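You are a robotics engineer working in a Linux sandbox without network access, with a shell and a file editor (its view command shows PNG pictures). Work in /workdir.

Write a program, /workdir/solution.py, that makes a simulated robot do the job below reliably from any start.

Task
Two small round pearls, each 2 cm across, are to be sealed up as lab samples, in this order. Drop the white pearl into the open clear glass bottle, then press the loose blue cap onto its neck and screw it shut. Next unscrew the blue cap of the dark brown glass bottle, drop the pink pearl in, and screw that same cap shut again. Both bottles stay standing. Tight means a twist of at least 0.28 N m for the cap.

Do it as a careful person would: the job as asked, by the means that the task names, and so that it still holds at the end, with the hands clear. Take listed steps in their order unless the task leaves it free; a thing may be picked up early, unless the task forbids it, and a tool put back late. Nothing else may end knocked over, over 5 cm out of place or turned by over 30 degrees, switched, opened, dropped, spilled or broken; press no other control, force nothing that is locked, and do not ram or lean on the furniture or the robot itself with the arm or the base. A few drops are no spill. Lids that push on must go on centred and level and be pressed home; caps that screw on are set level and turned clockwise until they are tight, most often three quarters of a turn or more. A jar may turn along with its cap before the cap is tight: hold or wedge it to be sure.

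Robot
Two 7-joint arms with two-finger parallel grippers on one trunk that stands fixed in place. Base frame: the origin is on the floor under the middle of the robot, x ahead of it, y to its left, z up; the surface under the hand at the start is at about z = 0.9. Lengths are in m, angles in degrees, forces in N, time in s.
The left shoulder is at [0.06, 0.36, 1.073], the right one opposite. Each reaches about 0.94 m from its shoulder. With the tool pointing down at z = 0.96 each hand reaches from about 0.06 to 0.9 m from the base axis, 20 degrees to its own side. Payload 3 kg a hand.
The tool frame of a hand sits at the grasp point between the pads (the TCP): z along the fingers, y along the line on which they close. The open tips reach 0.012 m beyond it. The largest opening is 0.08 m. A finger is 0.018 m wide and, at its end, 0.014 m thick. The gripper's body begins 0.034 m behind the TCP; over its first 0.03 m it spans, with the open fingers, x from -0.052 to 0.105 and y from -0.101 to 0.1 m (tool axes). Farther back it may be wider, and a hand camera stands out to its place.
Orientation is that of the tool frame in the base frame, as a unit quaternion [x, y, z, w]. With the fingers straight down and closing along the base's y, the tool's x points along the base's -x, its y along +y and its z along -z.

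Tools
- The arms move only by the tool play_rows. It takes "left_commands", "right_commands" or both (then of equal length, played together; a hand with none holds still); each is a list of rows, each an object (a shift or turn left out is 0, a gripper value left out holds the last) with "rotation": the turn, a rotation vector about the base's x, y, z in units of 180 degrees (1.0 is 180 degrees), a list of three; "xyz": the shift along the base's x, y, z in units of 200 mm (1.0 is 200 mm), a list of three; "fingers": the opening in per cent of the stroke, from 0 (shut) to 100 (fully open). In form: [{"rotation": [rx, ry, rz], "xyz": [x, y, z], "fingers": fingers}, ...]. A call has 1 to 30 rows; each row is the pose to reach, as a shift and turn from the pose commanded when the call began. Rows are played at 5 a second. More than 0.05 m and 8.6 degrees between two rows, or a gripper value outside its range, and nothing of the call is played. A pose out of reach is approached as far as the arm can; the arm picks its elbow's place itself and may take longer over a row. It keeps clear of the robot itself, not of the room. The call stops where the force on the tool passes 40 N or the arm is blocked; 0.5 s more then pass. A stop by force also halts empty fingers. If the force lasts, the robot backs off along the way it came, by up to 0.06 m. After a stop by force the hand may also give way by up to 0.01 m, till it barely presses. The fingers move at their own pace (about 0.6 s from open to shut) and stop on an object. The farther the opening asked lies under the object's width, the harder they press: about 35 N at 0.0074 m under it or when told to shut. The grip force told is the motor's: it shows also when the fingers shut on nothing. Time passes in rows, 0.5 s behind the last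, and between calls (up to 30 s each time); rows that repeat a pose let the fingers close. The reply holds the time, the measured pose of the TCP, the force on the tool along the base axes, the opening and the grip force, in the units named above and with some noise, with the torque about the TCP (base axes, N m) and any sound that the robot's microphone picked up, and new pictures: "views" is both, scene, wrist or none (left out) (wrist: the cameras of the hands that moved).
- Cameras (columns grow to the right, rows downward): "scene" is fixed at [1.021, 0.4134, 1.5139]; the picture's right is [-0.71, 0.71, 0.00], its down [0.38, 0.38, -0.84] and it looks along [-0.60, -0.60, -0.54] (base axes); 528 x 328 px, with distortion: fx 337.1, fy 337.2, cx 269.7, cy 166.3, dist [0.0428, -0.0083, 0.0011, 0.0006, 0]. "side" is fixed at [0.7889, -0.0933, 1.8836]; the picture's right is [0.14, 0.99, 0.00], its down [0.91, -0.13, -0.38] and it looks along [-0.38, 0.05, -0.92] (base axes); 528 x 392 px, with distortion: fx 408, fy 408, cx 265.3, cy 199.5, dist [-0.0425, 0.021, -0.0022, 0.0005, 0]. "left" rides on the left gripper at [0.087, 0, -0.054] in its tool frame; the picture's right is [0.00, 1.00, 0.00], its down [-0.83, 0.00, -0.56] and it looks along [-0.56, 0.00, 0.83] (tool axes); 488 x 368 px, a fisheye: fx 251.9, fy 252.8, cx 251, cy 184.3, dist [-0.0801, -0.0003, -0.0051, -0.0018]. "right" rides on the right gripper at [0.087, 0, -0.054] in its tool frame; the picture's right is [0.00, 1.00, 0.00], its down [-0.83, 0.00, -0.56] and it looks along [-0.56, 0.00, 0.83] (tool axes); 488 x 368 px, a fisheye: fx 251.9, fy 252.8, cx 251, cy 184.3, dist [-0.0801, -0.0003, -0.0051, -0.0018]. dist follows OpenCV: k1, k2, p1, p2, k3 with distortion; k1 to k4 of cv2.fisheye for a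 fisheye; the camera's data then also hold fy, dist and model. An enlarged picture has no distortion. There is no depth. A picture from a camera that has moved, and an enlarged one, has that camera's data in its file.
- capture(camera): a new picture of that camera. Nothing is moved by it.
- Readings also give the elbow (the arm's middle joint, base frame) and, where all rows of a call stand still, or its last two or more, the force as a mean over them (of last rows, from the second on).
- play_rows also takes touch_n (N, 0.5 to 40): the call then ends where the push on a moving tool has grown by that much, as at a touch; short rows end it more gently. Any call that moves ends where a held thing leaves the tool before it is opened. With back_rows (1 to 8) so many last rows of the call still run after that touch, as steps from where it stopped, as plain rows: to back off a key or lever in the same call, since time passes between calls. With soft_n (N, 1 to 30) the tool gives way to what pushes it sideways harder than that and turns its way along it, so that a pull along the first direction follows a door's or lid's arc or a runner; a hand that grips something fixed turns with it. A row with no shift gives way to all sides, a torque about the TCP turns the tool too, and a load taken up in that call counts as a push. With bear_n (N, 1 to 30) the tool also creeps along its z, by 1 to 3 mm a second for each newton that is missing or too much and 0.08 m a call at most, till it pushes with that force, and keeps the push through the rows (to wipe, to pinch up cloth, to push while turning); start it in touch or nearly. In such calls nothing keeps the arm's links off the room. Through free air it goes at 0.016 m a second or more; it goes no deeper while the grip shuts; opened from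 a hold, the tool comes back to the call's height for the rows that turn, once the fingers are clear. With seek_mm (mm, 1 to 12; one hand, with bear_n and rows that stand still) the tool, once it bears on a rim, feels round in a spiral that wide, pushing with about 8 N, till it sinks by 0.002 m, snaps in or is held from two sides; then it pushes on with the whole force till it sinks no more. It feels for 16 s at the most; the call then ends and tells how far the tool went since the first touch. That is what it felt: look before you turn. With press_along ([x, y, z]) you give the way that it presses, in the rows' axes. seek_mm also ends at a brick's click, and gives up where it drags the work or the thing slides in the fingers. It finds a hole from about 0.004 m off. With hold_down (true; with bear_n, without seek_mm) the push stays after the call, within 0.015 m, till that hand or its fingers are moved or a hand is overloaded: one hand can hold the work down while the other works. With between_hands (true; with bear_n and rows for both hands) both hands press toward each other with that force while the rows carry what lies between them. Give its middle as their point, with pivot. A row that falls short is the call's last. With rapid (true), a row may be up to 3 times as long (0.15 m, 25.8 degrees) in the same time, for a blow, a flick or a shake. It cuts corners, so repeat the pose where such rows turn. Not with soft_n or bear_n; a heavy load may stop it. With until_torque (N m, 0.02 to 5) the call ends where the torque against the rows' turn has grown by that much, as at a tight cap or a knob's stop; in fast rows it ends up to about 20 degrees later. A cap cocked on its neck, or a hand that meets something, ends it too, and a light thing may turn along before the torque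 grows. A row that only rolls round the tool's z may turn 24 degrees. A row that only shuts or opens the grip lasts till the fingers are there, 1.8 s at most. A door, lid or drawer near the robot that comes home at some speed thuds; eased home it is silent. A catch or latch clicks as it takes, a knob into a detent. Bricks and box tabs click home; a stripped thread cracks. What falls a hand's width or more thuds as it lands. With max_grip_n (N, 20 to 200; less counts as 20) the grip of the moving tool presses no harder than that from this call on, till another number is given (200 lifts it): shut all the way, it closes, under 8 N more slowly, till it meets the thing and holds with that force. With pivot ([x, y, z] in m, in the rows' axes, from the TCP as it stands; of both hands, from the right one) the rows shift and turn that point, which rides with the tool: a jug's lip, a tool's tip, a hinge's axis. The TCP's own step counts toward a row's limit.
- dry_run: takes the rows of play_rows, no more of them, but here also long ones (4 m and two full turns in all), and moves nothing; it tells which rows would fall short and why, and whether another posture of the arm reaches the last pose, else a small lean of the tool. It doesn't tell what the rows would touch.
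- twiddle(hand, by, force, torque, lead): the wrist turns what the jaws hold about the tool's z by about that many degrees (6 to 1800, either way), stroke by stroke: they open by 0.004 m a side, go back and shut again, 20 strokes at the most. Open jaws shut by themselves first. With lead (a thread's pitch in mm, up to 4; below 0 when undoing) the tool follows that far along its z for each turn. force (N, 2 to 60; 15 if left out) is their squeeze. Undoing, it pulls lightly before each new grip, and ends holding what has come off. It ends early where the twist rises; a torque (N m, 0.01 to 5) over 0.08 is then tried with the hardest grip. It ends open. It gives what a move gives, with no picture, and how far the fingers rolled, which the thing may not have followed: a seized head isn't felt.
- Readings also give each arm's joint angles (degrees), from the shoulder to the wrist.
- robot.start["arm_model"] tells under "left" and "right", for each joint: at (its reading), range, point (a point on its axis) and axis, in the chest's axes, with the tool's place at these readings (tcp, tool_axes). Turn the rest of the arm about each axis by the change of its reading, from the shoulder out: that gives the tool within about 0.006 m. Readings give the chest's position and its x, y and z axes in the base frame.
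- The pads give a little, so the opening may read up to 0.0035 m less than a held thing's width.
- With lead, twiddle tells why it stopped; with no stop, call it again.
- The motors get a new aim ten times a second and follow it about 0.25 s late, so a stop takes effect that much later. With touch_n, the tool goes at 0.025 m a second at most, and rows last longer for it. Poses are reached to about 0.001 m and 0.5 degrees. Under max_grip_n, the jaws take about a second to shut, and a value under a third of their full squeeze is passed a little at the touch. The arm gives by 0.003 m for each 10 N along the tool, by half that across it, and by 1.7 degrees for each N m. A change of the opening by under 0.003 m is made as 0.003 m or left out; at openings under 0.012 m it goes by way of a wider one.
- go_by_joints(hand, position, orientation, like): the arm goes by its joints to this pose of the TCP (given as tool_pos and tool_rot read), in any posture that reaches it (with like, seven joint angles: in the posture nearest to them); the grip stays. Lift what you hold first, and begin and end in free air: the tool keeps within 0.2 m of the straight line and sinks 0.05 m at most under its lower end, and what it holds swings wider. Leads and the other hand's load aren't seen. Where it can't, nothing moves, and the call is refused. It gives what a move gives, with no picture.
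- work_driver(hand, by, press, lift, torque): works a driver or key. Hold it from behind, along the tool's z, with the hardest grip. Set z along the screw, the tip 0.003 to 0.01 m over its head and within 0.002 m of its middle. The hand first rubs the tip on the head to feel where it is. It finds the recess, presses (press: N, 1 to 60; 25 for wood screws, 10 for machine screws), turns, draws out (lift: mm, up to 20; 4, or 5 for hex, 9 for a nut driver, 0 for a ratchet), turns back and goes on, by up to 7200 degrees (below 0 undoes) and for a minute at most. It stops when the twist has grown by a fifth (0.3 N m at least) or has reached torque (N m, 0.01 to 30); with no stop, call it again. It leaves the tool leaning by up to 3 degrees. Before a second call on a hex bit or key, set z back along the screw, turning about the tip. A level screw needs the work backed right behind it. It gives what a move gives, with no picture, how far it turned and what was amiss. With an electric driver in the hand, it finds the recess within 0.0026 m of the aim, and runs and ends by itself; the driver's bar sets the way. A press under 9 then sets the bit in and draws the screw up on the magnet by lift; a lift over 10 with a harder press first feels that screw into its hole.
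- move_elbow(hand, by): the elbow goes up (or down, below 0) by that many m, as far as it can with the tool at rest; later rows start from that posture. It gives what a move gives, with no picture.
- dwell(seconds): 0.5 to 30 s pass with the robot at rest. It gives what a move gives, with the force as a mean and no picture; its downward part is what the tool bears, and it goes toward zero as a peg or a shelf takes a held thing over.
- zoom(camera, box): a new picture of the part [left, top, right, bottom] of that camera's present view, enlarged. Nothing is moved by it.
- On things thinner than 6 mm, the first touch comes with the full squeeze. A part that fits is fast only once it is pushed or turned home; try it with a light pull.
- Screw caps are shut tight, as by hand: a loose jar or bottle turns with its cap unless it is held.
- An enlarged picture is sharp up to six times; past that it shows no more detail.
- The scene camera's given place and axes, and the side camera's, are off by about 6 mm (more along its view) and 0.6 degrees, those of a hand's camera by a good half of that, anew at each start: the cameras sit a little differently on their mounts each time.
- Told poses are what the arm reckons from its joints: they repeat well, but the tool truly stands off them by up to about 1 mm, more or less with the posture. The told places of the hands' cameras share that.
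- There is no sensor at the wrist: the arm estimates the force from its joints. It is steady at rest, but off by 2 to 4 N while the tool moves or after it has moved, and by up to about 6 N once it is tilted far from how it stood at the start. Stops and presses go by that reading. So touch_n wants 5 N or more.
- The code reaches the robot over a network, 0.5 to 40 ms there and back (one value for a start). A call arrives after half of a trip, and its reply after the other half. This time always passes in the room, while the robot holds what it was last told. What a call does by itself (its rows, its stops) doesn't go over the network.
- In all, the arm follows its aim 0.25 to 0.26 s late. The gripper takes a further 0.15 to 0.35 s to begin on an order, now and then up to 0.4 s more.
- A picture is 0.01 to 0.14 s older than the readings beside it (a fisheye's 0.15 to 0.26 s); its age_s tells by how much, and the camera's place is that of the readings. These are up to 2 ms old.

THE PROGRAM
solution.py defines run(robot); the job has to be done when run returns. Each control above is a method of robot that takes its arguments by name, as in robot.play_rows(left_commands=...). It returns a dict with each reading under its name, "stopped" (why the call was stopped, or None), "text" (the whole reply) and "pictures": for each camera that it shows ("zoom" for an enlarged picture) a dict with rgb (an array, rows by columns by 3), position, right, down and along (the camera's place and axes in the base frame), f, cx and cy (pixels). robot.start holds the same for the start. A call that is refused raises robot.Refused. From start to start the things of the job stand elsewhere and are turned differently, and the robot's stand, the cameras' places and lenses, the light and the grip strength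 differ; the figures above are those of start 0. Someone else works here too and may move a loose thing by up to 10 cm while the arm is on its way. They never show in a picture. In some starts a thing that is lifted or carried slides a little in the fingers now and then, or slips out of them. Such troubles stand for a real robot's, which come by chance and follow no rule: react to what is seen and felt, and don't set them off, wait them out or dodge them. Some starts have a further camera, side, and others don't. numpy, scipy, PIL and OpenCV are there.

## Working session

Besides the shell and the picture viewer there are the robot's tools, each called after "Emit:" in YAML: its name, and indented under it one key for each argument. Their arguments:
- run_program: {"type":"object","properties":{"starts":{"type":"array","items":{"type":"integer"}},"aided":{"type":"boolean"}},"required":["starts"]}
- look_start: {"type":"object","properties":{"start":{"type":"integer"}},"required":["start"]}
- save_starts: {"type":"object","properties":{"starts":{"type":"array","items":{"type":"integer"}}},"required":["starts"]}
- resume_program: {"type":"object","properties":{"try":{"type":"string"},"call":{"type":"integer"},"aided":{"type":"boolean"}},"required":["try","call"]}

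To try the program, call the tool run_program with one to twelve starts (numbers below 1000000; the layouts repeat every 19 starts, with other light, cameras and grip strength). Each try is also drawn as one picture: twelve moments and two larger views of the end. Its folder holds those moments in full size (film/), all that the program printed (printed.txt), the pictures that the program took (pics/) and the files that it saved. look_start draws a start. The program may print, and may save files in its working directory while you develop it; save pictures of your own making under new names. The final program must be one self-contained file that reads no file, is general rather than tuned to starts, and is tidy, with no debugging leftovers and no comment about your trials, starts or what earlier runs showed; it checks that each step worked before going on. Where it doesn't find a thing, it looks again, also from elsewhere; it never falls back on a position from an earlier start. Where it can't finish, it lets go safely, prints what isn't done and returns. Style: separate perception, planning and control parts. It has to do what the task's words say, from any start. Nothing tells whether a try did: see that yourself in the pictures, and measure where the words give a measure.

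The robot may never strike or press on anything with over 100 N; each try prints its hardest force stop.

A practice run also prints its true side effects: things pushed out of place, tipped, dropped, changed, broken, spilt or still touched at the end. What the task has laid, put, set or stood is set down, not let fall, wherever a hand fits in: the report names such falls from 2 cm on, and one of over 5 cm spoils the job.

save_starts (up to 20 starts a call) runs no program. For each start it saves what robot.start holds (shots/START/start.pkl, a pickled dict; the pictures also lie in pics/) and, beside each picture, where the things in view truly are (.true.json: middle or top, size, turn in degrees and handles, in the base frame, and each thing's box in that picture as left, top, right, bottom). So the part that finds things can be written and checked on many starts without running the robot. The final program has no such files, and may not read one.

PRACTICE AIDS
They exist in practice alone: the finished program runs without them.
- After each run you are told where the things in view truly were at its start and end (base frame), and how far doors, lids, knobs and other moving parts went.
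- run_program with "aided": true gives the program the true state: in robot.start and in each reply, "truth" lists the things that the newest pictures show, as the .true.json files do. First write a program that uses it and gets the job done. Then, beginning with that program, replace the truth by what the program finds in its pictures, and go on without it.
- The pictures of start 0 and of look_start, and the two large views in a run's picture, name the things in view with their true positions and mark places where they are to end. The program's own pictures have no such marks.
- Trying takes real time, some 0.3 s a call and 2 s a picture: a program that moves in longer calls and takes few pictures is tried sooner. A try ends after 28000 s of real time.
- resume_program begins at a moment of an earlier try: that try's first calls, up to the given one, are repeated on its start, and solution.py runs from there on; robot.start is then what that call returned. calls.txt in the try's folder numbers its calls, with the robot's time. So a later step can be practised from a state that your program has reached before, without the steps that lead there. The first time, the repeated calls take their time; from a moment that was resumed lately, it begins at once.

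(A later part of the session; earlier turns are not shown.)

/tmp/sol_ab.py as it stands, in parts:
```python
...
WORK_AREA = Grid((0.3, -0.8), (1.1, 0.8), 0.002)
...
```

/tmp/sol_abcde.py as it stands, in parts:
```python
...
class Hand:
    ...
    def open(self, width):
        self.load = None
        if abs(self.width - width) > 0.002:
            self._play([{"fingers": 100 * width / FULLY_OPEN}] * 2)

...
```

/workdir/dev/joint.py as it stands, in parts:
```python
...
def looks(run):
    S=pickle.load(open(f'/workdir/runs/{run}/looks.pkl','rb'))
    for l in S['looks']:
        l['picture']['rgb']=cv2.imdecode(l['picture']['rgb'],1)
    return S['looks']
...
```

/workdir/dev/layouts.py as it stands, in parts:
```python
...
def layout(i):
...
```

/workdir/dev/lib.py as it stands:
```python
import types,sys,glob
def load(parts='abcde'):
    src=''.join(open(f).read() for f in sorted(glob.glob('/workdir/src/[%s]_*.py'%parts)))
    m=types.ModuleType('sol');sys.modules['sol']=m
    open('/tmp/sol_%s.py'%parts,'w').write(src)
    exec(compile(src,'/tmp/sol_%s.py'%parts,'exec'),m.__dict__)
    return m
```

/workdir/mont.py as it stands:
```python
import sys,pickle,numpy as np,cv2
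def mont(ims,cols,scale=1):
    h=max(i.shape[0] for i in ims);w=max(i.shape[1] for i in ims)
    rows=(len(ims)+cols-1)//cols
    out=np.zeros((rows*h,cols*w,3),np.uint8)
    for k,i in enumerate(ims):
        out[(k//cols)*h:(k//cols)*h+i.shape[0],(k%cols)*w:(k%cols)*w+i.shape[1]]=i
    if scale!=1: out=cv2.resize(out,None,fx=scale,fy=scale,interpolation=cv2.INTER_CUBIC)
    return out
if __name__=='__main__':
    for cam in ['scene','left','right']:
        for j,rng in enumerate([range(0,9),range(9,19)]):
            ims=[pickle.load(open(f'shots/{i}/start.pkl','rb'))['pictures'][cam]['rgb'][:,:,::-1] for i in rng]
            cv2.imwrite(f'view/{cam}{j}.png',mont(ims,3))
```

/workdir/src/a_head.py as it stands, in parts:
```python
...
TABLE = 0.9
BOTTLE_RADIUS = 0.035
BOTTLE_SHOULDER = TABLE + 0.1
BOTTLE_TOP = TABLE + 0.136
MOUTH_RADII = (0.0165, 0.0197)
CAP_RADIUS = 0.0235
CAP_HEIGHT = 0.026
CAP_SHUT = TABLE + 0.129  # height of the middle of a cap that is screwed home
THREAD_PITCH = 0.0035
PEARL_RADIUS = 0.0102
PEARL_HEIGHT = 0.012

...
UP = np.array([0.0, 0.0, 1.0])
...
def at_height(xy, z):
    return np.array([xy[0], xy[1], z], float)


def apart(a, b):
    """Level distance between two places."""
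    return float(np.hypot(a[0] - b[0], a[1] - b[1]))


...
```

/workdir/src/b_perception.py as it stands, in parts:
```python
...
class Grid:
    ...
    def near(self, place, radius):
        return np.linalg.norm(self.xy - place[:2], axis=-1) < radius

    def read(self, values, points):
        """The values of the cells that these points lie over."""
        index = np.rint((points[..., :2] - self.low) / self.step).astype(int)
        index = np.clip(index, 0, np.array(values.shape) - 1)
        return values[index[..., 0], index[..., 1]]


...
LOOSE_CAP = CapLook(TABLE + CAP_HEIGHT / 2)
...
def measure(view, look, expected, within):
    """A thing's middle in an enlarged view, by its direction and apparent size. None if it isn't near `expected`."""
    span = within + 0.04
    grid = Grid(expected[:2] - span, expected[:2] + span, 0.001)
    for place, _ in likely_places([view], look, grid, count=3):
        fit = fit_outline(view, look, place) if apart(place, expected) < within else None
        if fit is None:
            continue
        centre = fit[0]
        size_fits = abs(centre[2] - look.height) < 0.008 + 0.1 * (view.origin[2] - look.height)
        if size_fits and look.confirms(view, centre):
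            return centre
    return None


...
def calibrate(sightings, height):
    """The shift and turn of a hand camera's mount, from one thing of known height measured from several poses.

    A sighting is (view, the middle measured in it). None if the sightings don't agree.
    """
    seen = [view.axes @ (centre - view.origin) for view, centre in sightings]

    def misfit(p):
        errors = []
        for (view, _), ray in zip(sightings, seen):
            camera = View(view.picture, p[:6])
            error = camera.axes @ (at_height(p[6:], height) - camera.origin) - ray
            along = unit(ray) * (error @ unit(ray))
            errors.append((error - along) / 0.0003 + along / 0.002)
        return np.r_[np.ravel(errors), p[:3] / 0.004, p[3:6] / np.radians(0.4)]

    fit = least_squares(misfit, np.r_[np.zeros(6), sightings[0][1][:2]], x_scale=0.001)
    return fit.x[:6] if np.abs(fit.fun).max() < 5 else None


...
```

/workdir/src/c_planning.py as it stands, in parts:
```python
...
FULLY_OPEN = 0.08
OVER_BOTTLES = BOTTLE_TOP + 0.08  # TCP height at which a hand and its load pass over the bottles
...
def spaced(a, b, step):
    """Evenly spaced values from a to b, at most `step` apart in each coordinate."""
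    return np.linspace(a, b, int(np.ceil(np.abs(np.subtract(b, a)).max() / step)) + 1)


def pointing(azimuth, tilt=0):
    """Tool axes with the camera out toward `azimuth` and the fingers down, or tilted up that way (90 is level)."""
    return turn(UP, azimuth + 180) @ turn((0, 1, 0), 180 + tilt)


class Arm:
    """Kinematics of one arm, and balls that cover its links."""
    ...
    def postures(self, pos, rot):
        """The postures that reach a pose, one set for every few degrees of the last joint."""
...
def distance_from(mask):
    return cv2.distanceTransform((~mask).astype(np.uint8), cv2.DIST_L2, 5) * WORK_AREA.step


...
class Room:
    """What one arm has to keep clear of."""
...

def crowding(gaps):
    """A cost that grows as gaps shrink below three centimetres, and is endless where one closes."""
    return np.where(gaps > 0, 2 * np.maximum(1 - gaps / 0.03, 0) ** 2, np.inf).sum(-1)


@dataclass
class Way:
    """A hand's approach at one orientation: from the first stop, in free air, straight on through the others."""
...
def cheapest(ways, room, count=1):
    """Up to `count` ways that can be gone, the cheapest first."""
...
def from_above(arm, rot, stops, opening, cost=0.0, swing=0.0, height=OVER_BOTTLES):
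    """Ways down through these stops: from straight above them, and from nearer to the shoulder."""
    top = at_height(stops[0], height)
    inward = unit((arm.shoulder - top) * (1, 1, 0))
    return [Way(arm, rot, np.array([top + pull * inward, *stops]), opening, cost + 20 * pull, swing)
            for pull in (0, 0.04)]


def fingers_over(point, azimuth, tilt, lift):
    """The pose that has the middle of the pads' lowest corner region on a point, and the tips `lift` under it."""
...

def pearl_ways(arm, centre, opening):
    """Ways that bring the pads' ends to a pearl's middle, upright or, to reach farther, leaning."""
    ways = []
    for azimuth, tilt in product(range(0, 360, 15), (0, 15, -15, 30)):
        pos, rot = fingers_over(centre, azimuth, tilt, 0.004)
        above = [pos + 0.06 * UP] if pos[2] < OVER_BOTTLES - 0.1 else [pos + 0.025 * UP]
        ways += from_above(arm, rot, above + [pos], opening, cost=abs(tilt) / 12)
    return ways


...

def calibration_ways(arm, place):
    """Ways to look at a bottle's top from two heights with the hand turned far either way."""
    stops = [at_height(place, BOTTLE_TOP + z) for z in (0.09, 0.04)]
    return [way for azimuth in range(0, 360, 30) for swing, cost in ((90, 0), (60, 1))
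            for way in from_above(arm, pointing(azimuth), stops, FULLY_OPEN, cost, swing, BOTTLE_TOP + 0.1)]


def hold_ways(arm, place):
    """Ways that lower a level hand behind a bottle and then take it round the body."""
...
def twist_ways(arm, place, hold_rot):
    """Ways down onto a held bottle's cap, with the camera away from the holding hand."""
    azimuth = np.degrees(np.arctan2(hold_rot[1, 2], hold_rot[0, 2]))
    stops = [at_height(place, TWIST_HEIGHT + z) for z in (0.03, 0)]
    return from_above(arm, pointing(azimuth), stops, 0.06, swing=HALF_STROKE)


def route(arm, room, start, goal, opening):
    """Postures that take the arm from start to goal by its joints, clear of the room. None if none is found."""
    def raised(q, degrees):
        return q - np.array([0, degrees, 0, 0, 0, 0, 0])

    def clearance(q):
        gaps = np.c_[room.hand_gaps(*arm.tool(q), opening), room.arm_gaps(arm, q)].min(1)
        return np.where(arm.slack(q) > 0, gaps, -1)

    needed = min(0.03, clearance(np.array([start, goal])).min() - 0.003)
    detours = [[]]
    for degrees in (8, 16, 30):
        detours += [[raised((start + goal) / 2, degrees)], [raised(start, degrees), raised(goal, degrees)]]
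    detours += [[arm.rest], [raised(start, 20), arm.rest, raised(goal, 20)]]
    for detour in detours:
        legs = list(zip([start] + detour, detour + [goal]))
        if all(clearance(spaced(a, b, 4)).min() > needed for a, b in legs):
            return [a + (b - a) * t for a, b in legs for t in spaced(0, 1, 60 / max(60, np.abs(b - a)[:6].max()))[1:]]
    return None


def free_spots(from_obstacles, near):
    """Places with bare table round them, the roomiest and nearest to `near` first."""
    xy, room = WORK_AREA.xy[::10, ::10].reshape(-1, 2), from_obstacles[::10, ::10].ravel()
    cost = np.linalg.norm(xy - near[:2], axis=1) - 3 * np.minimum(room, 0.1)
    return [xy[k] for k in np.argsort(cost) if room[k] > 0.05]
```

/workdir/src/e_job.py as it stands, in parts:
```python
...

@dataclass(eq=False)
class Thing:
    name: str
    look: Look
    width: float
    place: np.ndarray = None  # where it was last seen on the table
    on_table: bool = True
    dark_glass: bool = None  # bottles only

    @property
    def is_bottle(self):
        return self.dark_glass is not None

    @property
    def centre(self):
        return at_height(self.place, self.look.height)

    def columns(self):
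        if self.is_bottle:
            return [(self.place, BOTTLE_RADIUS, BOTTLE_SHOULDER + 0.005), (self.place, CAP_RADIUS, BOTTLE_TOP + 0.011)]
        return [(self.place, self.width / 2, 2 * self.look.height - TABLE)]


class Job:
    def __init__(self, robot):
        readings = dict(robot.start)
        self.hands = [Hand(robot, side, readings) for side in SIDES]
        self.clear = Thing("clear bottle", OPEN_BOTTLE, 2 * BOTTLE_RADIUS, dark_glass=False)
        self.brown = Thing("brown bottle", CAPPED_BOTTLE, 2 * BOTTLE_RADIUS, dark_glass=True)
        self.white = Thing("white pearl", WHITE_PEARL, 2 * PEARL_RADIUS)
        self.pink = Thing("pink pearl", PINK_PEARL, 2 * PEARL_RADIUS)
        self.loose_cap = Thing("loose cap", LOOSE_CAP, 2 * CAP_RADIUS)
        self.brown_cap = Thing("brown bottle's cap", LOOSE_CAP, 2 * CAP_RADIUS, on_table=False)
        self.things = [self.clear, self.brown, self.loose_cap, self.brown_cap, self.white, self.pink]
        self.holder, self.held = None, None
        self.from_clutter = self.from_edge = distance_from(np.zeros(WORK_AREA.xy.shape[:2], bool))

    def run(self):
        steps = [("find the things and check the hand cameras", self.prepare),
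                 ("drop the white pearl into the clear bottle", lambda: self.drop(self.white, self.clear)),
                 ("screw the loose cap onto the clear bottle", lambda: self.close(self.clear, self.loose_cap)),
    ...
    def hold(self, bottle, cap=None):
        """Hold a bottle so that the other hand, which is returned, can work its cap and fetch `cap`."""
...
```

```bash
cd /workdir/dev && cat layouts.py fake.py p3.py; python3 - <<'E'
from layouts import layout
for i in range(19):
    print(i,{k:(tuple(round(float(x),2) for x in v) if hasattr(v,'__len__') else v) for k,v in layout(i).items()})
E
```

```text
import json,glob,numpy as np,functools
@functools.cache
def layout(i):
    seen={}
    for j in range(i%19,76,19):
      for f in glob.glob(f'/workdir/shots/{j}/pics/*.true.json'):
        for t in json.load(open(f))['things']:
            if 'centre' in t: seen[(t['name'],tuple(t['centre']))]=t
    L={}
    caps=[k[1] for k in seen if k[0]=='cap']
    L['brown']=np.array([c for c in caps if c[2]>1][0][:2])
    lo=[c for c in caps if c[2]<1]
    L["cap"]=np.array(lo[0][:2]) if lo else np.array({7:[0.76,-0.17],9:[0.71,-0.17]}[i%19])
    L['capknown']=bool(lo)
    L['clear']=np.array([k[1] for k in seen if k[0]=='lab bottle' and np.linalg.norm(np.array(k[1][:2])-L['brown'])>0.01][0][:2])
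    p=sorted([k[1] for k in seen if k[0]=='coin pearl'],key=lambda c:c[1])
    L['white']=np.array(p[0][:2]);L['pink']=np.array(p[-1][:2])
    return L
import pickle,time,numpy as np,sys
from scipy.spatial.transform import Rotation
from lib import load
from layouts import layout
S=load()
class Robot:
    class Refused(Exception): pass
    def __init__(s,i):
        s.start=pickle.load(open(f'/workdir/shots/{i}/start.pkl','rb'))
        s.A={h:S.Arm(s.start,h) for h in S.SIDES}; s.q={h:s.A[h].at.copy() for h in S.SIDES}; s.w={h:0.08 for h in S.SIDES}; s.calls=0
    def reply(s):
        s.calls+=1
        r={'stopped':None}
        for h in S.SIDES:
            p,R=s.A[h].tool(s.q[h])
            r.update({h+'_tool_pos':p[0],h+'_tool_rot':Rotation.from_matrix(R[0]).as_quat(),h+'_joint angles':s.q[h],h+'_width':s.w[h],h+'_ft_torque':[0,0,0]})
        return r
    def dwell(s,seconds): return s.reply()
    def go_by_joints(s,hand,position,orientation,like): s.q[hand]=np.array(like); return s.reply()
    def play_rows(s,left_commands=None,right_commands=None,**kw):
        h='left' if left_commands else 'right'; A=s.A[h]
        p,R=A.tool(s.q[h]);p,R=p[0],R[0]
        for row in left_commands or right_commands:
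            if row.get('fingers'): s.w[h]=row['fingers']*0.0008
            P=p+0.2*np.array(row.get('xyz',[0,0,0]));RR=Rotation.from_rotvec(np.pi*np.array(row.get('rotation',[0,0,0]))).as_matrix()@R
            for it in range(6):
                Q=s.q[h]+np.vstack([np.zeros(7),np.eye(7)*0.01]);a,b=A.tool(Q)
                J=np.c_[(a[1:]-a[0]),Rotation.from_matrix(b[1:]@b[0].T).as_rotvec()].T/0.01
                e=np.r_[P-a[0],Rotation.from_matrix(RR@b[0].T).as_rotvec()]
                if np.abs(e).max()<1e-5: break
                s.q[h]=np.clip(s.q[h]+np.clip(np.linalg.pinv(J)@e,-15,15),A.low,A.high)
        return s.reply()
VERB=True
class Job(S.Job):
    def __init__(s,robot,L):
        super().__init__(robot); s.L=L; s.r=robot; s.notes=[]
        s.true={s.clear:L['clear'],s.brown:L['brown'],s.white:L['white'],s.pink:L['pink'],s.loose_cap:L['cap']}
        for h in s.hands:
            def grip(width,force,h=h): robot.w[h.side]=width; h.pause()
            h.grip=grip
            h.press=lambda f,h=h,**k:h.step((0,0,-0.018))
        for t,p in s.true.items(): t.place=p
        L0=layout(L['i'])
        bare,top=S.map_table([S.View(robot.start['pictures'][c],np.zeros(6)) for c in S.SIDES])
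        for n,w in (('clear',.07),('brown',.07),('white',.02),('pink',.02),('cap',.047)): bare|=S.WORK_AREA.near(L0[n],w/2+0.02)
        s.from_clutter,s.from_edge=S.distance_from(top&~bare),S.distance_from(~top)
    def survey(s,wanted=()): pass
    def sight(s,hand,look,expected,within): return np.array(expected[:2])
    def pose_for_cap(s,hand,centre,rot): return centre+0.005*S.UP,rot
    def calibrate(s,hand):
        b=min((s.clear,s.brown),key=lambda b:S.apart(b.place,hand.arm.shoulder))
        s.approach(hand,b,lambda:s.best_way(hand,S.calibration_ways(hand.arm,b.place),None)); s.withdraw(hand)
    def stroke(s,hand,way,direction,**k):
        for sg in(1,-1): hand.move(way.stops[-1],S.turn(S.UP,sg*35)@way.rot); hand.settle(way.stops[-1])
        s.r.w[hand.side]=0.047
        return 1
    def approach(s,hand,thing,plan):
        t=time.time();w=super().approach(hand,thing,plan)
        z=w.rot[:,2];az=np.degrees(np.arctan2(-w.rot[0,1],w.rot[1,1]));tilt=np.degrees(np.arccos(np.clip(-z[2],-1,1)))
        g=s.room(hand,thing);hg=g.hand_gaps(w.stops[-2:],w.rot,w.opening).min(0);ag=g.arm_gaps(hand.arm,w.postures).min(0)
        s.notes.append('%s:%s az%d t%d c%.1f'%(hand.side[0],thing.name[:5],az,tilt,w.cost)+(' h%.0f a%.0f/%.0f/%.0f'%(1000*min(hg[1],hg[5]),*(1000*ag[:3])) if tilt>80 else '')+(' (%.0fs)'%(time.time()-t) if time.time()-t>3 else ''))
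        return w
if __name__=='__main__':
    S.ATTEMPTS=1
    for i in map(int,sys.argv[1:]):
        r=Robot(i);L=dict(layout(i),i=i);j=Job(r,L);t=time.time();print('==',i,end=' ');j.run();print('  ',' | '.join(j.notes[2:]),'calls',r.calls,'t %.0f'%(time.time()-t))
import pickle,time,numpy as np,cv2,sys
sys.path.insert(0,'..')
from mont import mont
from lib import load
from layouts import layout
S=load('ab')
ims=[]
for i in [1,6,7,17,26,42,56,64]:
    s=pickle.load(open(f'../shots/{i}/start.pkl','rb'));L=layout(i)
    V=[S.View(s['pictures'][c],np.zeros(6)) for c in S.SIDES]
    bare,top=S.map_table(V)
    im=V[0].colours(S.WORK_AREA.points(0.9))[...,::-1].astype(np.uint8).copy()
    im[top&~bare]=im[top&~bare]*0.4+np.array([0,0,150])
    im[~top]//=3
    ims.append(im)
cv2.imwrite('../view/a.png',mont(ims,2))
0 {'brown': (0.55, 0.09), 'cap': (0.71, -0.17), 'capknown': True, 'clear': (0.64, -0.08), 'white': (0.68, -0.25), 'pink': (0.75, 0.05)}
1 {'brown': (0.54, 0.15), 'cap': (0.71, -0.27), 'capknown': True, 'clear': (0.66, 0.09), 'white': (0.55, -0.29), 'pink': (0.74, 0.06)}
2 {'brown': (0.61, -0.01), 'cap': (0.71, -0.32), 'capknown': True, 'clear': (0.58, -0.21), 'white': (0.63, -0.38), 'pink': (0.8, 0.31)}
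3 {'brown': (0.62, 0.35), 'cap': (0.71, -0.22), 'capknown': True, 'clear': (0.57, -0.32), 'white': (0.6, -0.12), 'pink': (0.65, 0.25)}
4 {'brown': (0.62, 0.34), 'cap': (0.71, -0.17), 'capknown': True, 'clear': (0.57, 0.09), 'white': (0.6, -0.11), 'pink': (0.87, 0.13)}
5 {'brown': (0.75, 0.04), 'cap': (0.71, -0.17), 'capknown': True, 'clear': (0.6, -0.03), 'white': (0.59, -0.4), 'pink': (0.76, 0.46)}
6 {'brown': (0.68, -0.04), 'cap': (0.71, -0.22), 'capknown': True, 'clear': (0.53, -0.07), 'white': (0.6, -0.16), 'pink': (0.75, 0.41)}
7 {'brown': (0.72, 0.1), 'cap': (0.76, -0.17), 'capknown': False, 'clear': (0.74, -0.05), 'white': (0.62, 0.08), 'pink': (0.82, 0.4)}
8 {'brown': (0.57, 0.19), 'cap': (0.71, -0.17), 'capknown': True, 'clear': (0.66, -0.05), 'white': (0.52, -0.22), 'pink': (0.83, 0.38)}
9 {'brown': (0.75, 0.22), 'cap': (0.71, -0.17), 'capknown': False, 'clear': (0.62, -0.08), 'white': (0.52, 0.02), 'pink': (0.79, 0.52)}
10 {'brown': (0.57, 0.27), 'cap': (0.71, -0.17), 'capknown': True, 'clear': (0.55, -0.16), 'white': (0.61, -0.23), 'pink': (0.87, 0.17)}
11 {'brown': (0.6, 0.11), 'cap': (0.71, -0.27), 'capknown': True, 'clear': (0.71, -0.07), 'white': (0.6, -0.01), 'pink': (0.82, 0.38)}
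12 {'brown': (0.61, 0.14), 'cap': (0.71, -0.17), 'capknown': True, 'clear': (0.55, -0.23), 'white': (0.57, -0.05), 'pink': (0.85, 0.4)}
13 {'brown': (0.62, -0.02), 'cap': (0.71, -0.27), 'capknown': True, 'clear': (0.55, -0.3), 'white': (0.55, -0.15), 'pink': (0.75, 0.35)}
14 {'brown': (0.54, 0.22), 'cap': (0.71, -0.22), 'capknown': True, 'clear': (0.54, -0.09), 'white': (0.67, -0.09), 'pink': (0.83, 0.34)}
15 {'brown': (0.58, 0.19), 'cap': (0.71, -0.17), 'capknown': True, 'clear': (0.54, 0.06), 'white': (0.62, -0.11), 'pink': (0.74, 0.52)}
16 {'brown': (0.69, -0.05), 'cap': (0.71, -0.17), 'capknown': True, 'clear': (0.62, 0.06), 'white': (0.54, -0.17), 'pink': (0.86, 0.39)}
17 {'brown': (0.57, 0.21), 'cap': (0.71, -0.22), 'capknown': True, 'clear': (0.58, -0.26), 'white': (0.57, -0.14), 'pink': (0.76, 0.33)}
18 {'brown': (0.64, 0.08), 'cap': (0.71, -0.22), 'capknown': True, 'clear': (0.74, -0.03), 'white': (0.72, -0.27), 'pink': (0.8, 0.48)}
```

View /workdir/start0/pics/000_scene.png

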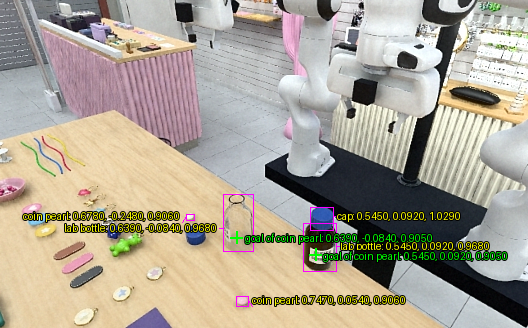

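```bash
cd /workdir/dev && (python3 fake.py 0 1 2 3 4 5 6 7 8 9 > /tmp/f1.txt &  python3 fake.py 10 11 12 13 14 15 16 17 18 > /tmp/f2.txt; wait); cat /tmp/f1.txt /tmp/f2.txt | cut -c1-420
```

```text
== 0 Both pearls are sealed in their bottles.
   r:white az60 t0 c2.4 | r:clear az30 t0 c0.8 | l:clear az180 t85 c11.2 h32 a16/30/274 (4s) | r:loose az165 t0 c4.8 | r:clear az179 t0 c2.8 | r:brown az180 t85 c6.3 h109 a16/206/206 | l:brown az179 t0 c2.8 | l:pink  az-45 t0 c3.1 | l:brown az-30 t0 c0.9 | r:brown az180 t85 c8.3 h90 a16/189/206 (3s) | l:brown az-105 t0 c2.0 | l:brown az179 t0 c2.8 calls 154 t 14
== 1 Trying to screw the loose cap onto the clear bottle: the left hand has no free way to the clear bottle.
Not done: screw the loose cap onto the clear bottle; unscrew the brown bottle's cap; drop the pink pearl into the brown bottle; screw the brown bottle shut again.
   r:white az14 t0 c2.1 | r:clear az30 t0 c1.3 calls 28 t 3
== 2 Both pearls are sealed in their bottles.
   r:white az14 t0 c2.5 | r:clear az30 t0 c1.3 | l:clear az160 t85 c9.4 h55 a16/82/227 (3s) | r:loose az0 t0 c2.3 | r:clear az159 t0 c3.4 | l:brown az-170 t85 c6.4 h52 a16/124/273 | r:brown az-169 t0 c3.0 | l:pink  az-14 t0 c2.6 | l:brown az-45 t0 c0.9 | r:brown az-175 t85 c8.3 h56 a16/93/346 (4s) | l:brown az-90 t0 c2.0 | l:brown az-174 t0 c2.8 calls 162 t 15
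== 3 Both pearls are sealed in their bottles.
   r:white az14 t0 c2.5 | r:clear az14 t0 c0.4 | l:clear az155 t85 c8.5 h42 a16/144/167 (5s) | r:loose az75 t0 c2.3 | r:clear az154 t0 c2.3 | r:brown az-149 t85 c6.9 h21 a16/99/213 | l:brown az-149 t0 c2.7 | l:pink  az75 t0 c3.9 | l:brown az0 t0 c0.7 | r:brown az-149 t85 c8.9 h29 a16/131/213 | l:brown az-30 t0 c2.1 | l:brown az-149 t0 c2.7 calls 152 t 15
== 4 Both pearls are sealed in their bottles.
   r:white az14 t0 c2.4 | r:clear az44 t0 c1.1 | l:clear az119 t85 c8.1 h27 a16/39/446 (4s) | r:loose az60 t0 c2.2 | r:clear az120 t0 c2.9 | r:brown az-155 t85 c7.7 h68 a16/12/203 | l:brown az-154 t0 c3.0 | l:pink  az-14 t15 c6.4 | l:brown az-14 t0 c0.9 | r:brown az-155 t85 c10.4 h52 a16/12/203 (3s) | l:brown az165 t0 c2.6 | l:brown az-154 t0 c3.0 calls 158 t 13
== 5 Both pearls are sealed in their bottles.
   r:white az14 t0 c2.1 | r:clear az44 t0 c0.8 | l:clear az-175 t85 c8.3 h107 a16/212/271 (4s) | r:loose az14 t0 c2.1 | r:clear az-174 t0 c2.8 | r:brown az-85 t85 c11.1 h2 a16/8/506 | l:brown az-85 t0 c3.6 | l:pink  az14 t0 c2.5 | l:brown az-30 t0 c1.8 | r:brown az-85 t85 c13.1 h2 a16/8/506 | l:brown az-45 t0 c2.0 | l:brown az-85 t0 c3.6 calls 152 t 12
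== 6 Both pearls are sealed in their bottles.
   r:white az89 t0 c3.0 | r:clear az30 t0 c1.5 | l:clear az105 t85 c8.5 h31 a16/130/406 (4s) | r:loose az30 t0 c2.0 | r:clear az105 t0 c3.3 | l:brown az105 t85 c7.4 h8 a16/58/454 | r:brown az105 t0 c2.8 | l:pink  az-14 t0 c2.4 | l:brown az-30 t0 c1.2 | l:brown az105 t85 c9.4 h8 a16/58/454 | r:brown az30 t0 c1.9 | r:brown az105 t0 c2.8 calls 153 t 15
== 7 Both pearls are sealed in their bottles.
   r:white az14 t0 c4.1 | r:clear az30 t0 c1.4 | l:clear az180 t85 c12.6 h3 a16/87/330 (8s) | r:loose az119 t0 c4.1 | r:clear az179 t0 c3.4 | r:brown az-175 t85 c6.7 h23 a16/120/306 | l:brown az-174 t0 c3.0 | l:pink  az-45 t0 c3.4 | l:brown az-14 t0 c1.0 | r:brown az-170 t85 c9.7 h15 a16/108/315 (6s) | l:brown az-135 t0 c2.7 | l:brown az-169 t0 c3.0 calls 159 t 22
== 8 Both pearls are sealed in their bottles.
   r:white az14 t0 c2.2 | r:clear az44 t0 c0.9 | l:clear az-175 t85 c10.4 h13 a16/87/301 (4s) | r:loose az119 t0 c3.3 | r:clear az-175 t0 c3.0 | r:brown az-165 t85 c6.7 h43 a16/142/215 | l:brown az-164 t0 c3.0 | l:pink  az75 t0 c3.7 | l:brown az-14 t0 c1.4 | r:brown az-160 t85 c8.8 h47 a16/142/238 (3s) | l:brown az-75 t0 c2.0 | l:brown az-159 t0 c3.2 calls 158 t 15
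== 9 Both pearls are sealed in their bottles.
   r:white az89 t0 c2.7 | r:clear az30 t0 c0.8 | l:clear az90 t85 c8.6 h63 a16/43/404 (4s) | r:loose az119 t0 c2.9 | r:clear az90 t0 c2.5 | r:brown az-165 t85 c6.8 h48 a16/43/268 | l:brown az-164 t0 c2.8 | l:pink  az14 t0 c2.7 | l:brown az-14 t0 c0.8 | r:brown az-170 t85 c12.6 h36 a15/66/229 (4s) | l:brown az150 t0 c4.7 | l:brown az-170 t0 c3.0 calls 153 t 15
== 10 Both pearls are sealed in their bottles.
   r:white az119 t15 c4.4 | r:clear az30 t0 c0.6 | l:clear az90 t85 c9.4 h51 a16/54/347 (4s) | r:loose az135 t0 c3.7 | r:clear az90 t0 c2.3 | r:brown az-80 t85 c5.8 h29 a16/74/286 | l:brown az-80 t0 c2.2 | l:pink  az30 t15 c7.3 | l:brown az-14 t0 c0.4 | r:brown az-95 t85 c8.3 h38 a16/54/263 (3s) | l:brown az-135 t0 c2.4 | l:brown az-95 t0 c2.2 calls 154 t 16
== 11 Both pearls are sealed in their bottles.
   r:white az104 t0 c3.5 | r:clear az30 t0 c1.0 | l:clear az-160 t85 c11.7 h6 a15/44/263 (3s) | r:loose az119 t0 c2.5 | r:clear az-160 t0 c4.1 | r:brown az-115 t85 c8.1 h0 a16/40/369 | l:brown az-115 t0 c2.5 | l:pink  az0 t0 c3.3 | l:brown az-30 t0 c0.7 | r:brown az-115 t85 c10.0 h0 a16/40/369 (4s) | l:brown az-59 t0 c1.9 | l:brown az-115 t0 c2.5 calls 158 t 15
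== 12 Both pearls are sealed in their bottles.
   r:white az30 t0 c2.5 | r:clear az14 t0 c0.5 | l:clear az170 t85 c8.9 h42 a16/143/147 (4s) | r:loose az-59 t0 c2.7 | r:clear az169 t0 c2.6 | r:brown az-165 t85 c6.2 h50 a16/137/271 | l:brown az-164 t0 c2.6 | l:pink  az60 t0 c4.5 | l:brown az-30 t0 c0.7 | r:brown az-175 t85 c8.8 h44 a16/145/230 (3s) | l:brown az0 t0 c2.6 | l:brown az-174 t0 c2.7 calls 157 t 14
== 13 Both pearls are sealed in their bottles.
   r:white az44 t0 c2.4 | r:clear az14 t0 c0.4 | l:clear az155 t85 c8.3 h107 a16/131/165 (4s) | r:loose az44 t0 c2.2 | r:clear az154 t0 c2.3 | l:brown az-175 t85 c6.3 h58 a16/151/292 | r:brown az-174 t0 c2.9 | l:pink  az0 t0 c2.4 | l:brown az-45 t0 c1.0 | l:brown az-175 t85 c8.5 h58 a16/151/292 (4s) | r:brown az104 t0 c2.2 | r:brown az-174 t0 c2.9 calls 154 t 15
== 14 Both pearls are sealed in their bottles.
   r:white az150 t0 c3.9 | r:clear az44 t0 c1.1 | l:clear az50 t85 c7.6 h70 a16/37/429 (4s) | r:loose az-14 t0 c2.1 | r:clear az50 t0 c2.3 | r:brown az-160 t85 c6.1 h37 a16/108/191 | l:brown az-159 t0 c2.4 | l:pink  az-14 t0 c3.5 | l:brown az-14 t0 c0.5 | r:brown az-160 t85 c8.2 h37 a16/108/191 (3s) | l:brown az-45 t0 c2.1 | l:brown az-159 t0 c2.4 calls 157 t 15
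== 15 Both pearls are sealed in their bottles.
   r:white az14 t0 c2.5 | r:clear az44 t0 c0.9 | l:clear az-170 t85 c8.3 h52 a16/152/287 (4s) | r:loose az30 t0 c2.1 | r:clear az-169 t0 c3.0 | r:brown az165 t85 c9.4 h12 a11/109/129 | l:brown az164 t0 c4.5 | l:pink  az0 t0 c2.5 | l:brown az-14 t0 c0.6 | r:brown az165 t85 c12.2 h12 a11/109/129 (3s) | l:brown az-14 t0 c2.7 | l:brown az164 t0 c4.5 calls 157 t 14
== 16 Both pearls are sealed in their bottles.
   r:white az30 t0 c2.3 | r:clear az30 t0 c1.1 | l:clear az115 t85 c8.4 h59 a16/125/446 (4s) | r:loose az75 t0 c2.2 | r:clear az115 t0 c2.9 | l:brown az-149 t85 c10.2 h4 a15/103/251 | r:brown az-149 t0 c4.9 | l:pink  az60 t0 c5.3 | l:brown az-30 t0 c1.3 | l:brown az-149 t85 c13.9 h4 a15/95/251 (5s) | r:brown az119 t0 c3.6 | r:brown az-149 t0 c4.9 calls 160 t 25
== 17 Both pearls are sealed in their bottles.
   r:white az60 t0 c2.9 | r:clear az14 t0 c0.5 | l:clear az160 t85 c8.8 h80 a16/189/192 (3s) | r:loose az165 t0 c2.6 | r:clear az159 t0 c2.5 | r:brown az-100 t85 c6.6 h35 a16/108/300 | l:brown az-100 t0 c3.1 | l:pink  az-75 t0 c2.7 | l:brown az-30 t0 c0.5 | r:brown az-100 t85 c8.3 h35 a16/108/300 | l:brown az-14 t0 c1.7 | l:brown az-100 t0 c3.1 calls 154 t 14
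== 18 Trying to screw the loose cap onto the clear bottle: the left hand has no free way to the clear bottle.
Not done: screw the loose cap onto the clear bottle; unscrew the brown bottle's cap; drop the pink pearl into the brown bottle; screw the brown bottle shut again.
   r:white az75 t0 c3.8 | r:clear az44 t0 c1.7 calls 27 t 6
```

```bash
cd /workdir/dev && cat > sweet.py <<'E'
import pickle,numpy as np,time
from lib import load
S=load()
st=pickle.load(open('../shots/0/start.pkl','rb'))
A={h:S.Arm(st,h) for h in S.SIDES}
fc=S.distance_from(np.zeros(S.WORK_AREA.xy.shape[:2],bool))
H,W=A['left'],A['right']
for x in (0.54,0.6,0.66,0.72,0.78):
    row=[]
    for y in (-0.3,-0.2,-0.1,0,0.1,0.2,0.3):
        p=np.array([x,y]);best=None
        for way in S.cheapest(S.hold_ways(H,p),S.Room(fc,[],W,W.rest),count=6):
            t=S.cheapest(S.twist_ways(W,p,way.rot),S.Room(fc,[],H,way.postures[-1]))
            if t and (best is None or way.cost+t[0].cost<best[0]): best=(way.cost+t[0].cost,way.cost,np.degrees(np.arctan2(way.rot[1,2],way.rot[0,2])))
        row.append('%5.1f(%4.1f az%4d)'%best if best else '       -          ')
    print(x,' '.join(row),flush=True)
E
time python3 sweet.py
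```

```text
0.54   5.8( 3.7 az-120)   5.6( 3.4 az-115)   6.2( 3.1 az-125)   5.4( 2.8 az-115)   5.5( 2.7 az-120)   5.9( 2.9 az-115)        -          
0.6   6.7( 3.7 az -95)   6.0( 3.4 az-110)   5.6( 3.2 az-115)   5.5( 2.9 az-105)   5.7( 2.8 az-115)   8.2( 2.7 az -95)        -          
0.66   6.1( 3.8 az -95)   5.9( 3.5 az -90)   5.8( 3.3 az-105)   5.8( 3.1 az-110)   6.5( 2.9 az-110)        -                  -          
0.72   7.7( 5.2 az -70)   6.2( 3.6 az -85)   6.1( 3.4 az -85)   6.3( 3.1 az -80)        -                  -                  -          
0.78        -             6.6( 3.8 az -70)   7.1( 3.5 az -80)        -                  -                  -                  -          
real	0m33.108s
user	0m33.018s
sys	0m0.220s
```

```bash
cd /workdir && mkdir -p old && cp -r src old/src_v1 && python3 - <<'E'
import pickle,cv2,sys,numpy as np
sys.path.insert(0,'dev');sys.path.insert(0,'.')
from mont import mont
S=pickle.load(open('runs/014_start3/looks.pkl','rb'))
ims=[]
for i in (50,47,56,30,51,65):
    im=cv2.imdecode(S['looks'][i]['picture']['rgb'],1)[...,::-1]
    print(im.shape); ims.append(cv2.resize(im,(400,400)))
cv2.imwrite('view/a.png',mont(ims,3))
E
sed -n 1,200p runs/014_start3/printed.txt | head -20; sed -n 1,12p runs/014_start3/calls.txt | cut -c1-200
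```

```text
(488, 488, 3)
(488, 488, 3)
(488, 488, 3)
(488, 488, 3)
(488, 488, 3)
(488, 488, 3)
Trying to find the things and check the hand cameras: the right camera's views of the clear bottle disagree.
Trying to screw the loose cap onto the clear bottle: the cap does not go down over the neck.
Trying to screw the loose cap onto the clear bottle: the cap does not go down over the neck.
Trying to screw the loose cap onto the clear bottle: the cap does not go down over the neck.
Trying to screw the loose cap onto the clear bottle: the cap does not go down over the neck.
Trying to screw the loose cap onto the clear bottle: the right hand did not reach its place.
Trying to screw the loose cap onto the clear bottle: the cap does not go down over the neck.
Not done: screw the loose cap onto the clear bottle; unscrew the brown bottle's cap; drop the pink pearl into the brown bottle; screw the brown bottle shut again.
calls 618 robot time 805.2 real 1694
1 1.1 s dwell
2 1.1 s capture
3 2.1 s dwell
4 2.1 s capture
5 3.6 s dwell
6 3.7 s zoom
7 4.8 s dwell
8 4.9 s zoom
9 6.1 s dwell
10 6.1 s zoom
11 7.3 s dwell
12 7.3 s zoom
```

View /workdir/view/a.png

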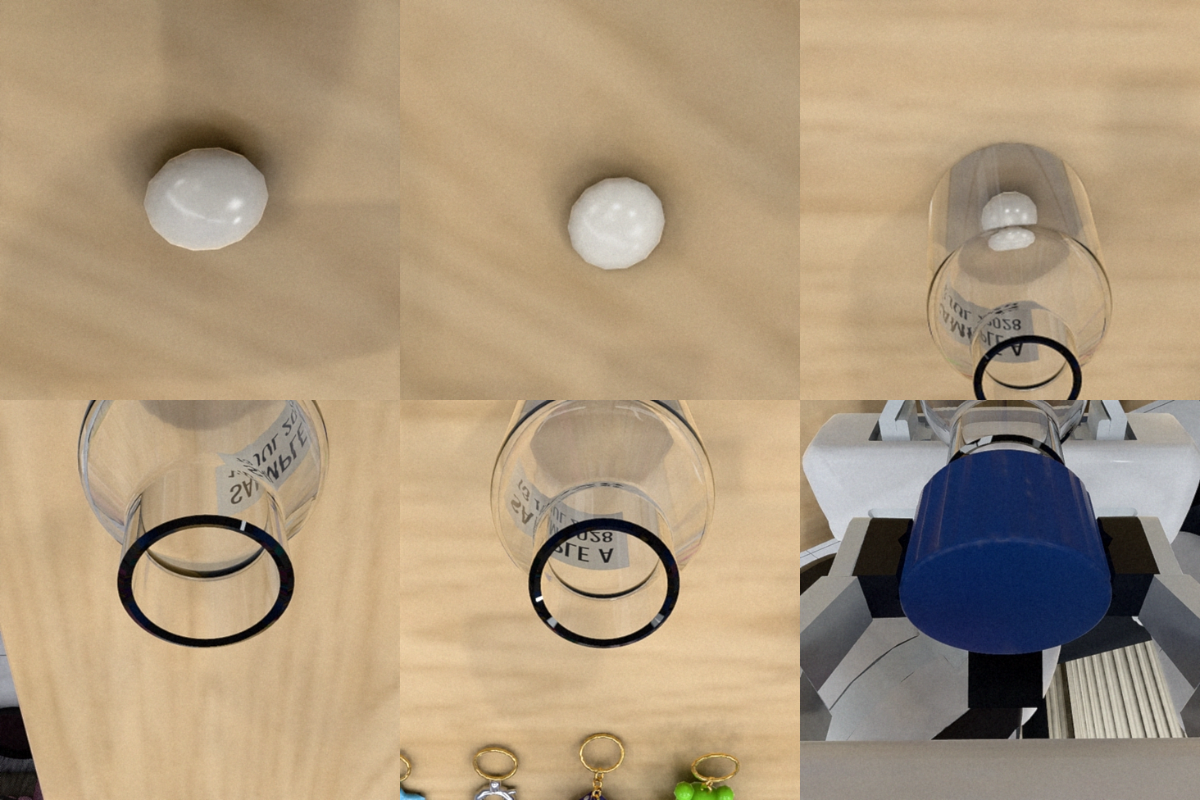

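```bash
cd /workdir && python3 - <<'E'
import re
def sub(f,a,b,n=1):
    s=open(f).read(); assert s.count(a)>=1,(f,a); open(f,'w').write(s.replace(a,b) if n==0 else s.replace(a,b,n))
A,B,C,D='src/a_head.py','src/b_perception.py','src/c_planning.py','src/d_control.py'
sub(A,'MOUTH_RADII = (0.0165, 0.0197)','MOUTH_RADII = (0.0155, 0.0185)')
sub(A,'CAP_RADIUS = 0.0235\nCAP_HEIGHT = 0.026','CAP_RADIUS = 0.0233\nCAP_HEIGHT = 0.0258')
sub(A,'PEARL_RADIUS = 0.0102\nPEARL_HEIGHT = 0.012','PEARL_RADIUS = 0.0111\nPEARL_HEIGHT = 0.0125')
sub(B,'0.008 + 0.1 * (view.origin[2] - look.height)','0.008 + 0.06 * (view.origin[2] - look.height)')
sub(B,'''    A sighting is (view, the middle measured in it). None if the sightings don't agree.
''','''    A sighting is (view, the middle measured in it). The thing's place and a small error of its apparent size are
    fitted along. None if the sightings don't agree.
''')
sub(B,'''error = camera.axes @ (at_height(p[6:], height) - camera.origin) - ray
''','''error = camera.axes @ (at_height(p[7:], height) - camera.origin) - ray * (1 + p[6])
''')
sub(B,'along / 0.002)','along / 0.0007)')
sub(B,'p[3:6] / np.radians(0.4)]','p[3:6] / np.radians(0.4), p[6] / 0.005]')
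sub(B,'np.r_[np.zeros(6), sightings','np.r_[np.zeros(7), sightings')

sub(C,'''    """A cost that grows as gaps shrink below three centimetres, and is endless where one closes."""
    return np.where(gaps > 0, 2 * np.maximum(1 - gaps / 0.03, 0) ** 2, np.inf).sum(-1)
''','''    """A cost that grows as gaps shrink below three centimetres, and is endless where one closes."""
    cost = 2 * np.maximum(1 - gaps / 0.03, 0) ** 2 + 4 * np.maximum(1 - gaps / 0.006, 0) ** 2
    return np.where(gaps > 0, cost, np.inf).sum(-1)
''')
s=open(C).read()
i=s.index('def crowding(')
s=s[:i]+'''@dataclass(eq=False)
class Thing:
    name: str
    look: Look
    width: float
    dark_glass: bool = None  # bottles only
    on_table: bool = True  # it belongs to the things that should show on the table
    place: np.ndarray = None  # where it was last seen there

    @property
    def is_bottle(self):
        return self.dark_glass is not None

    @property
    def centre(self):
        return at_height(self.place, self.look.height)

    def columns(self):
        if self.is_bottle:
            return [(self.place, BOTTLE_RADIUS, BOTTLE_SHOULDER + 0.005), (self.place, CAP_RADIUS, BOTTLE_TOP + 0.011)]
        return [(self.place, self.width / 2, 2 * self.look.height - TABLE)]


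@dataclass
class Table:
    """What is known of the table: the things of the job, and level distances from all else and from its edge."""
    things: list
    from_clutter: np.ndarray = None
    from_edge: np.ndarray = None

    def lying_about(self, but=None):
        return [thing for thing in self.things if thing.on_table and thing.place is not None and thing is not but]

    def chart(self, bare, top):
        for thing in self.lying_about():
            bare = bare | WORK_AREA.near(thing.place, thing.width / 2 + 0.015)
        self.from_clutter, self.from_edge = distance_from(top & ~bare), distance_from(~top)

    def room(self, other, other_posture, but=None):
        columns = [column for thing in self.lying_about(but) for column in thing.columns()]
        return Room(self.from_clutter, columns, other, other_posture)

    def from_things(self, but=None):
        return np.min([np.linalg.norm(WORK_AREA.xy - thing.place, axis=-1) - thing.width / 2
                       for thing in self.lying_about(but)], 0)

    def free_spots(self, thing, near):
        """Places with bare table round them for this thing, the roomiest and nearest to `near` first."""
        room = np.min([self.from_clutter, self.from_edge, self.from_things(but=thing) - 0.03], 0)
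        xy, room = WORK_AREA.xy[::15, ::15].reshape(-1, 2), room[::15, ::15].ravel()
        cost = np.linalg.norm(xy - near[:2], axis=1) - 3 * np.minimum(room, 0.1)
        return [xy[k] for k in np.argsort(cost) if room[k] > thing.width / 2 + 0.025]


'''+s[i:]
s=s[:s.index('\n\ndef free_spots(from_obstacles')]
i=s.index('def pearl_ways(');j=s.index('def calibration_ways(')
s=s[:i]+'''def pearl_ways(arm, centre, opening, pause):
    """Ways that bring the pads' ends to a pearl's middle, upright or, to reach farther, leaning."""
    ways = []
    for azimuth, tilt in product(range(0, 360, 15), (0, 15, -15, 30, 45)):
        pos, rot = fingers_over(centre, azimuth, tilt, 0.004)
        ways += from_above(arm, rot, [pos + pause * UP, pos], opening, cost=abs(tilt) / 12)
    return ways


def table_ways(arm, thing, place):
    """Ways that take a pearl or a cap from this place on the table, or put it there."""
    centre = at_height(place, thing.look.height)
    if thing.look is not LOOSE_CAP:
        return pearl_ways(arm, centre, 0.04, pause=0.04)
    stops = [centre + 0.06 * UP, centre + 0.005 * UP]
    return [way for azimuth in range(0, 360, 15) for way in from_above(arm, pointing(azimuth), stops, 0.066)]


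def drop_ways(arm, place):
    """Ways that bring a pearl just over a bottle's mouth."""
    return pearl_ways(arm, at_height(place, BOTTLE_TOP + 0.009), 0.03, pause=0.016)


def peek_ways(arm, place, camera):
    """Ways that have the camera, which is at this point of the tool frame, straight over a bottle's mouth."""
    ways = []
    for azimuth, tilt in product(range(0, 360, 30), (0, 15)):
        rot = pointing(azimuth, -tilt)
        pos = at_height(place - (rot @ camera)[:2], OVER_BOTTLES)
        ways.append(Way(arm, rot, np.array([pos, pos + 0.001 * UP]), FULLY_OPEN, tilt / 15))
    return ways


'''+s[j:]
i=s.index('def route(')
s=s[:i]+'''def carry_ways(arm, place, spot):
    """Ways that take a bottle by its top and carry it, barely lifted, to another spot."""
    stops = [at_height(place, CAP_SHUT + 0.037), at_height(place, CAP_SHUT), at_height(spot, CAP_SHUT)]
    return [way for azimuth in range(0, 360, 15) for way in from_above(arm, pointing(azimuth), stops, 0.066)]


def plan_hold(table, holder, worker, bottle, cap):
    """The best way for one arm to hold a bottle so that the other can work its top and fetch a loose cap."""
    if not cheapest(twist_ways(worker, bottle.place, pointing(0, 90)), table.room(holder, holder.rest, bottle)) \\
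            and apart(bottle.place, worker.shoulder) > 0.85:
        return None
    choices = []
    for way in cheapest(hold_ways(holder, bottle.place), table.room(worker, worker.rest, bottle), count=30):
        beside = way.postures[-1]
        work = [cheapest(twist_ways(worker, bottle.place, way.rot), table.room(holder, beside, bottle))]
        if cap.on_table and work[0]:
            work.append(cheapest(table_ways(worker, cap, cap.place), table.room(holder, beside, cap)))
        if all(work):
            choices.append(replace(way, cost=way.cost + sum(ways[0].cost for ways in work)))
        if len(choices) == 4:
            break
    return min(choices, key=lambda w: w.cost, default=None)


def best_hold(table, arms, bottle, cap):
    """The better of the two arms' holds; None if neither has one."""
    ways = [plan_hold(table, *pair, bottle, cap) for pair in (arms, arms[::-1])]
    return min(filter(None, ways), key=lambda w: w.cost, default=None)


def plan_carry(table, arms, bottle, cap):
    """A way to carry a bottle, over bare table, to a spot nearby where it can be held and worked."""
    clear = np.min([table.from_clutter, table.from_edge, table.from_things(but=bottle)], 0)
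    between_arms = np.mean([arm.shoulder[:2] for arm in arms], 0) + (0.55, 0)
    spots = [spot for spot in table.free_spots(bottle, (bottle.place + between_arms) / 2)
             if apart(spot, bottle.place) > 0.04 and WORK_AREA.read(
                 clear, spaced(bottle.place, spot, 0.01)[3:]).min() > BOTTLE_RADIUS + 0.012]
    choices = []
    for spot in spots[:20]:
        moved = replace(bottle, place=spot)
        after = replace(table, things=[moved if thing is bottle else thing for thing in table.things])
        carries = [way for arm, other in (arms, arms[::-1])
                   for way in cheapest(carry_ways(arm, bottle.place, spot), table.room(other, other.rest, bottle))]
        if carries and (hold := best_hold(after, arms, moved, cap)):
            choices += [replace(way, cost=way.cost + hold.cost + 20 * apart(spot, bottle.place)) for way in carries]
        if len(choices) >= 6:
            break
    return min(choices, key=lambda w: w.cost, default=None)


'''+s[i:]
s=s.replace('''    if not cheapest(twist_ways(worker, bottle.place, pointing(0, 90)), table.room(holder, holder.rest, bottle)) \\
            and apart(bottle.place, worker.shoulder) > 0.85:
        return None
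''','')
open(C,'w').write(s+'\n' if not s.endswith('\n') else s)
E
tail -30 src/c_planning.py
```

```text
        moved = replace(bottle, place=spot)
        after = replace(table, things=[moved if thing is bottle else thing for thing in table.things])
        carries = [way for arm, other in (arms, arms[::-1])
                   for way in cheapest(carry_ways(arm, bottle.place, spot), table.room(other, other.rest, bottle))]
        if carries and (hold := best_hold(after, arms, moved, cap)):
            choices += [replace(way, cost=way.cost + hold.cost + 20 * apart(spot, bottle.place)) for way in carries]
        if len(choices) >= 6:
            break
    return min(choices, key=lambda w: w.cost, default=None)


def route(arm, room, start, goal, opening):
    """Postures that take the arm from start to goal by its joints, clear of the room. None if none is found."""
    def raised(q, degrees):
        return q - np.array([0, degrees, 0, 0, 0, 0, 0])

    def clearance(q):
        gaps = np.c_[room.hand_gaps(*arm.tool(q), opening), room.arm_gaps(arm, q)].min(1)
        return np.where(arm.slack(q) > 0, gaps, -1)

    needed = min(0.03, clearance(np.array([start, goal])).min() - 0.003)
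    detours = [[]]
    for degrees in (8, 16, 30):
        detours += [[raised((start + goal) / 2, degrees)], [raised(start, degrees), raised(goal, degrees)]]
    detours += [[arm.rest], [raised(start, 20), arm.rest, raised(goal, 20)]]
    for detour in detours:
        legs = list(zip([start] + detour, detour + [goal]))
        if all(clearance(spaced(a, b, 4)).min() > needed for a, b in legs):
            return [a + (b - a) * t for a, b in legs for t in spaced(0, 1, 60 / max(60, np.abs(b - a)[:6].max()))[1:]]
    return None
```

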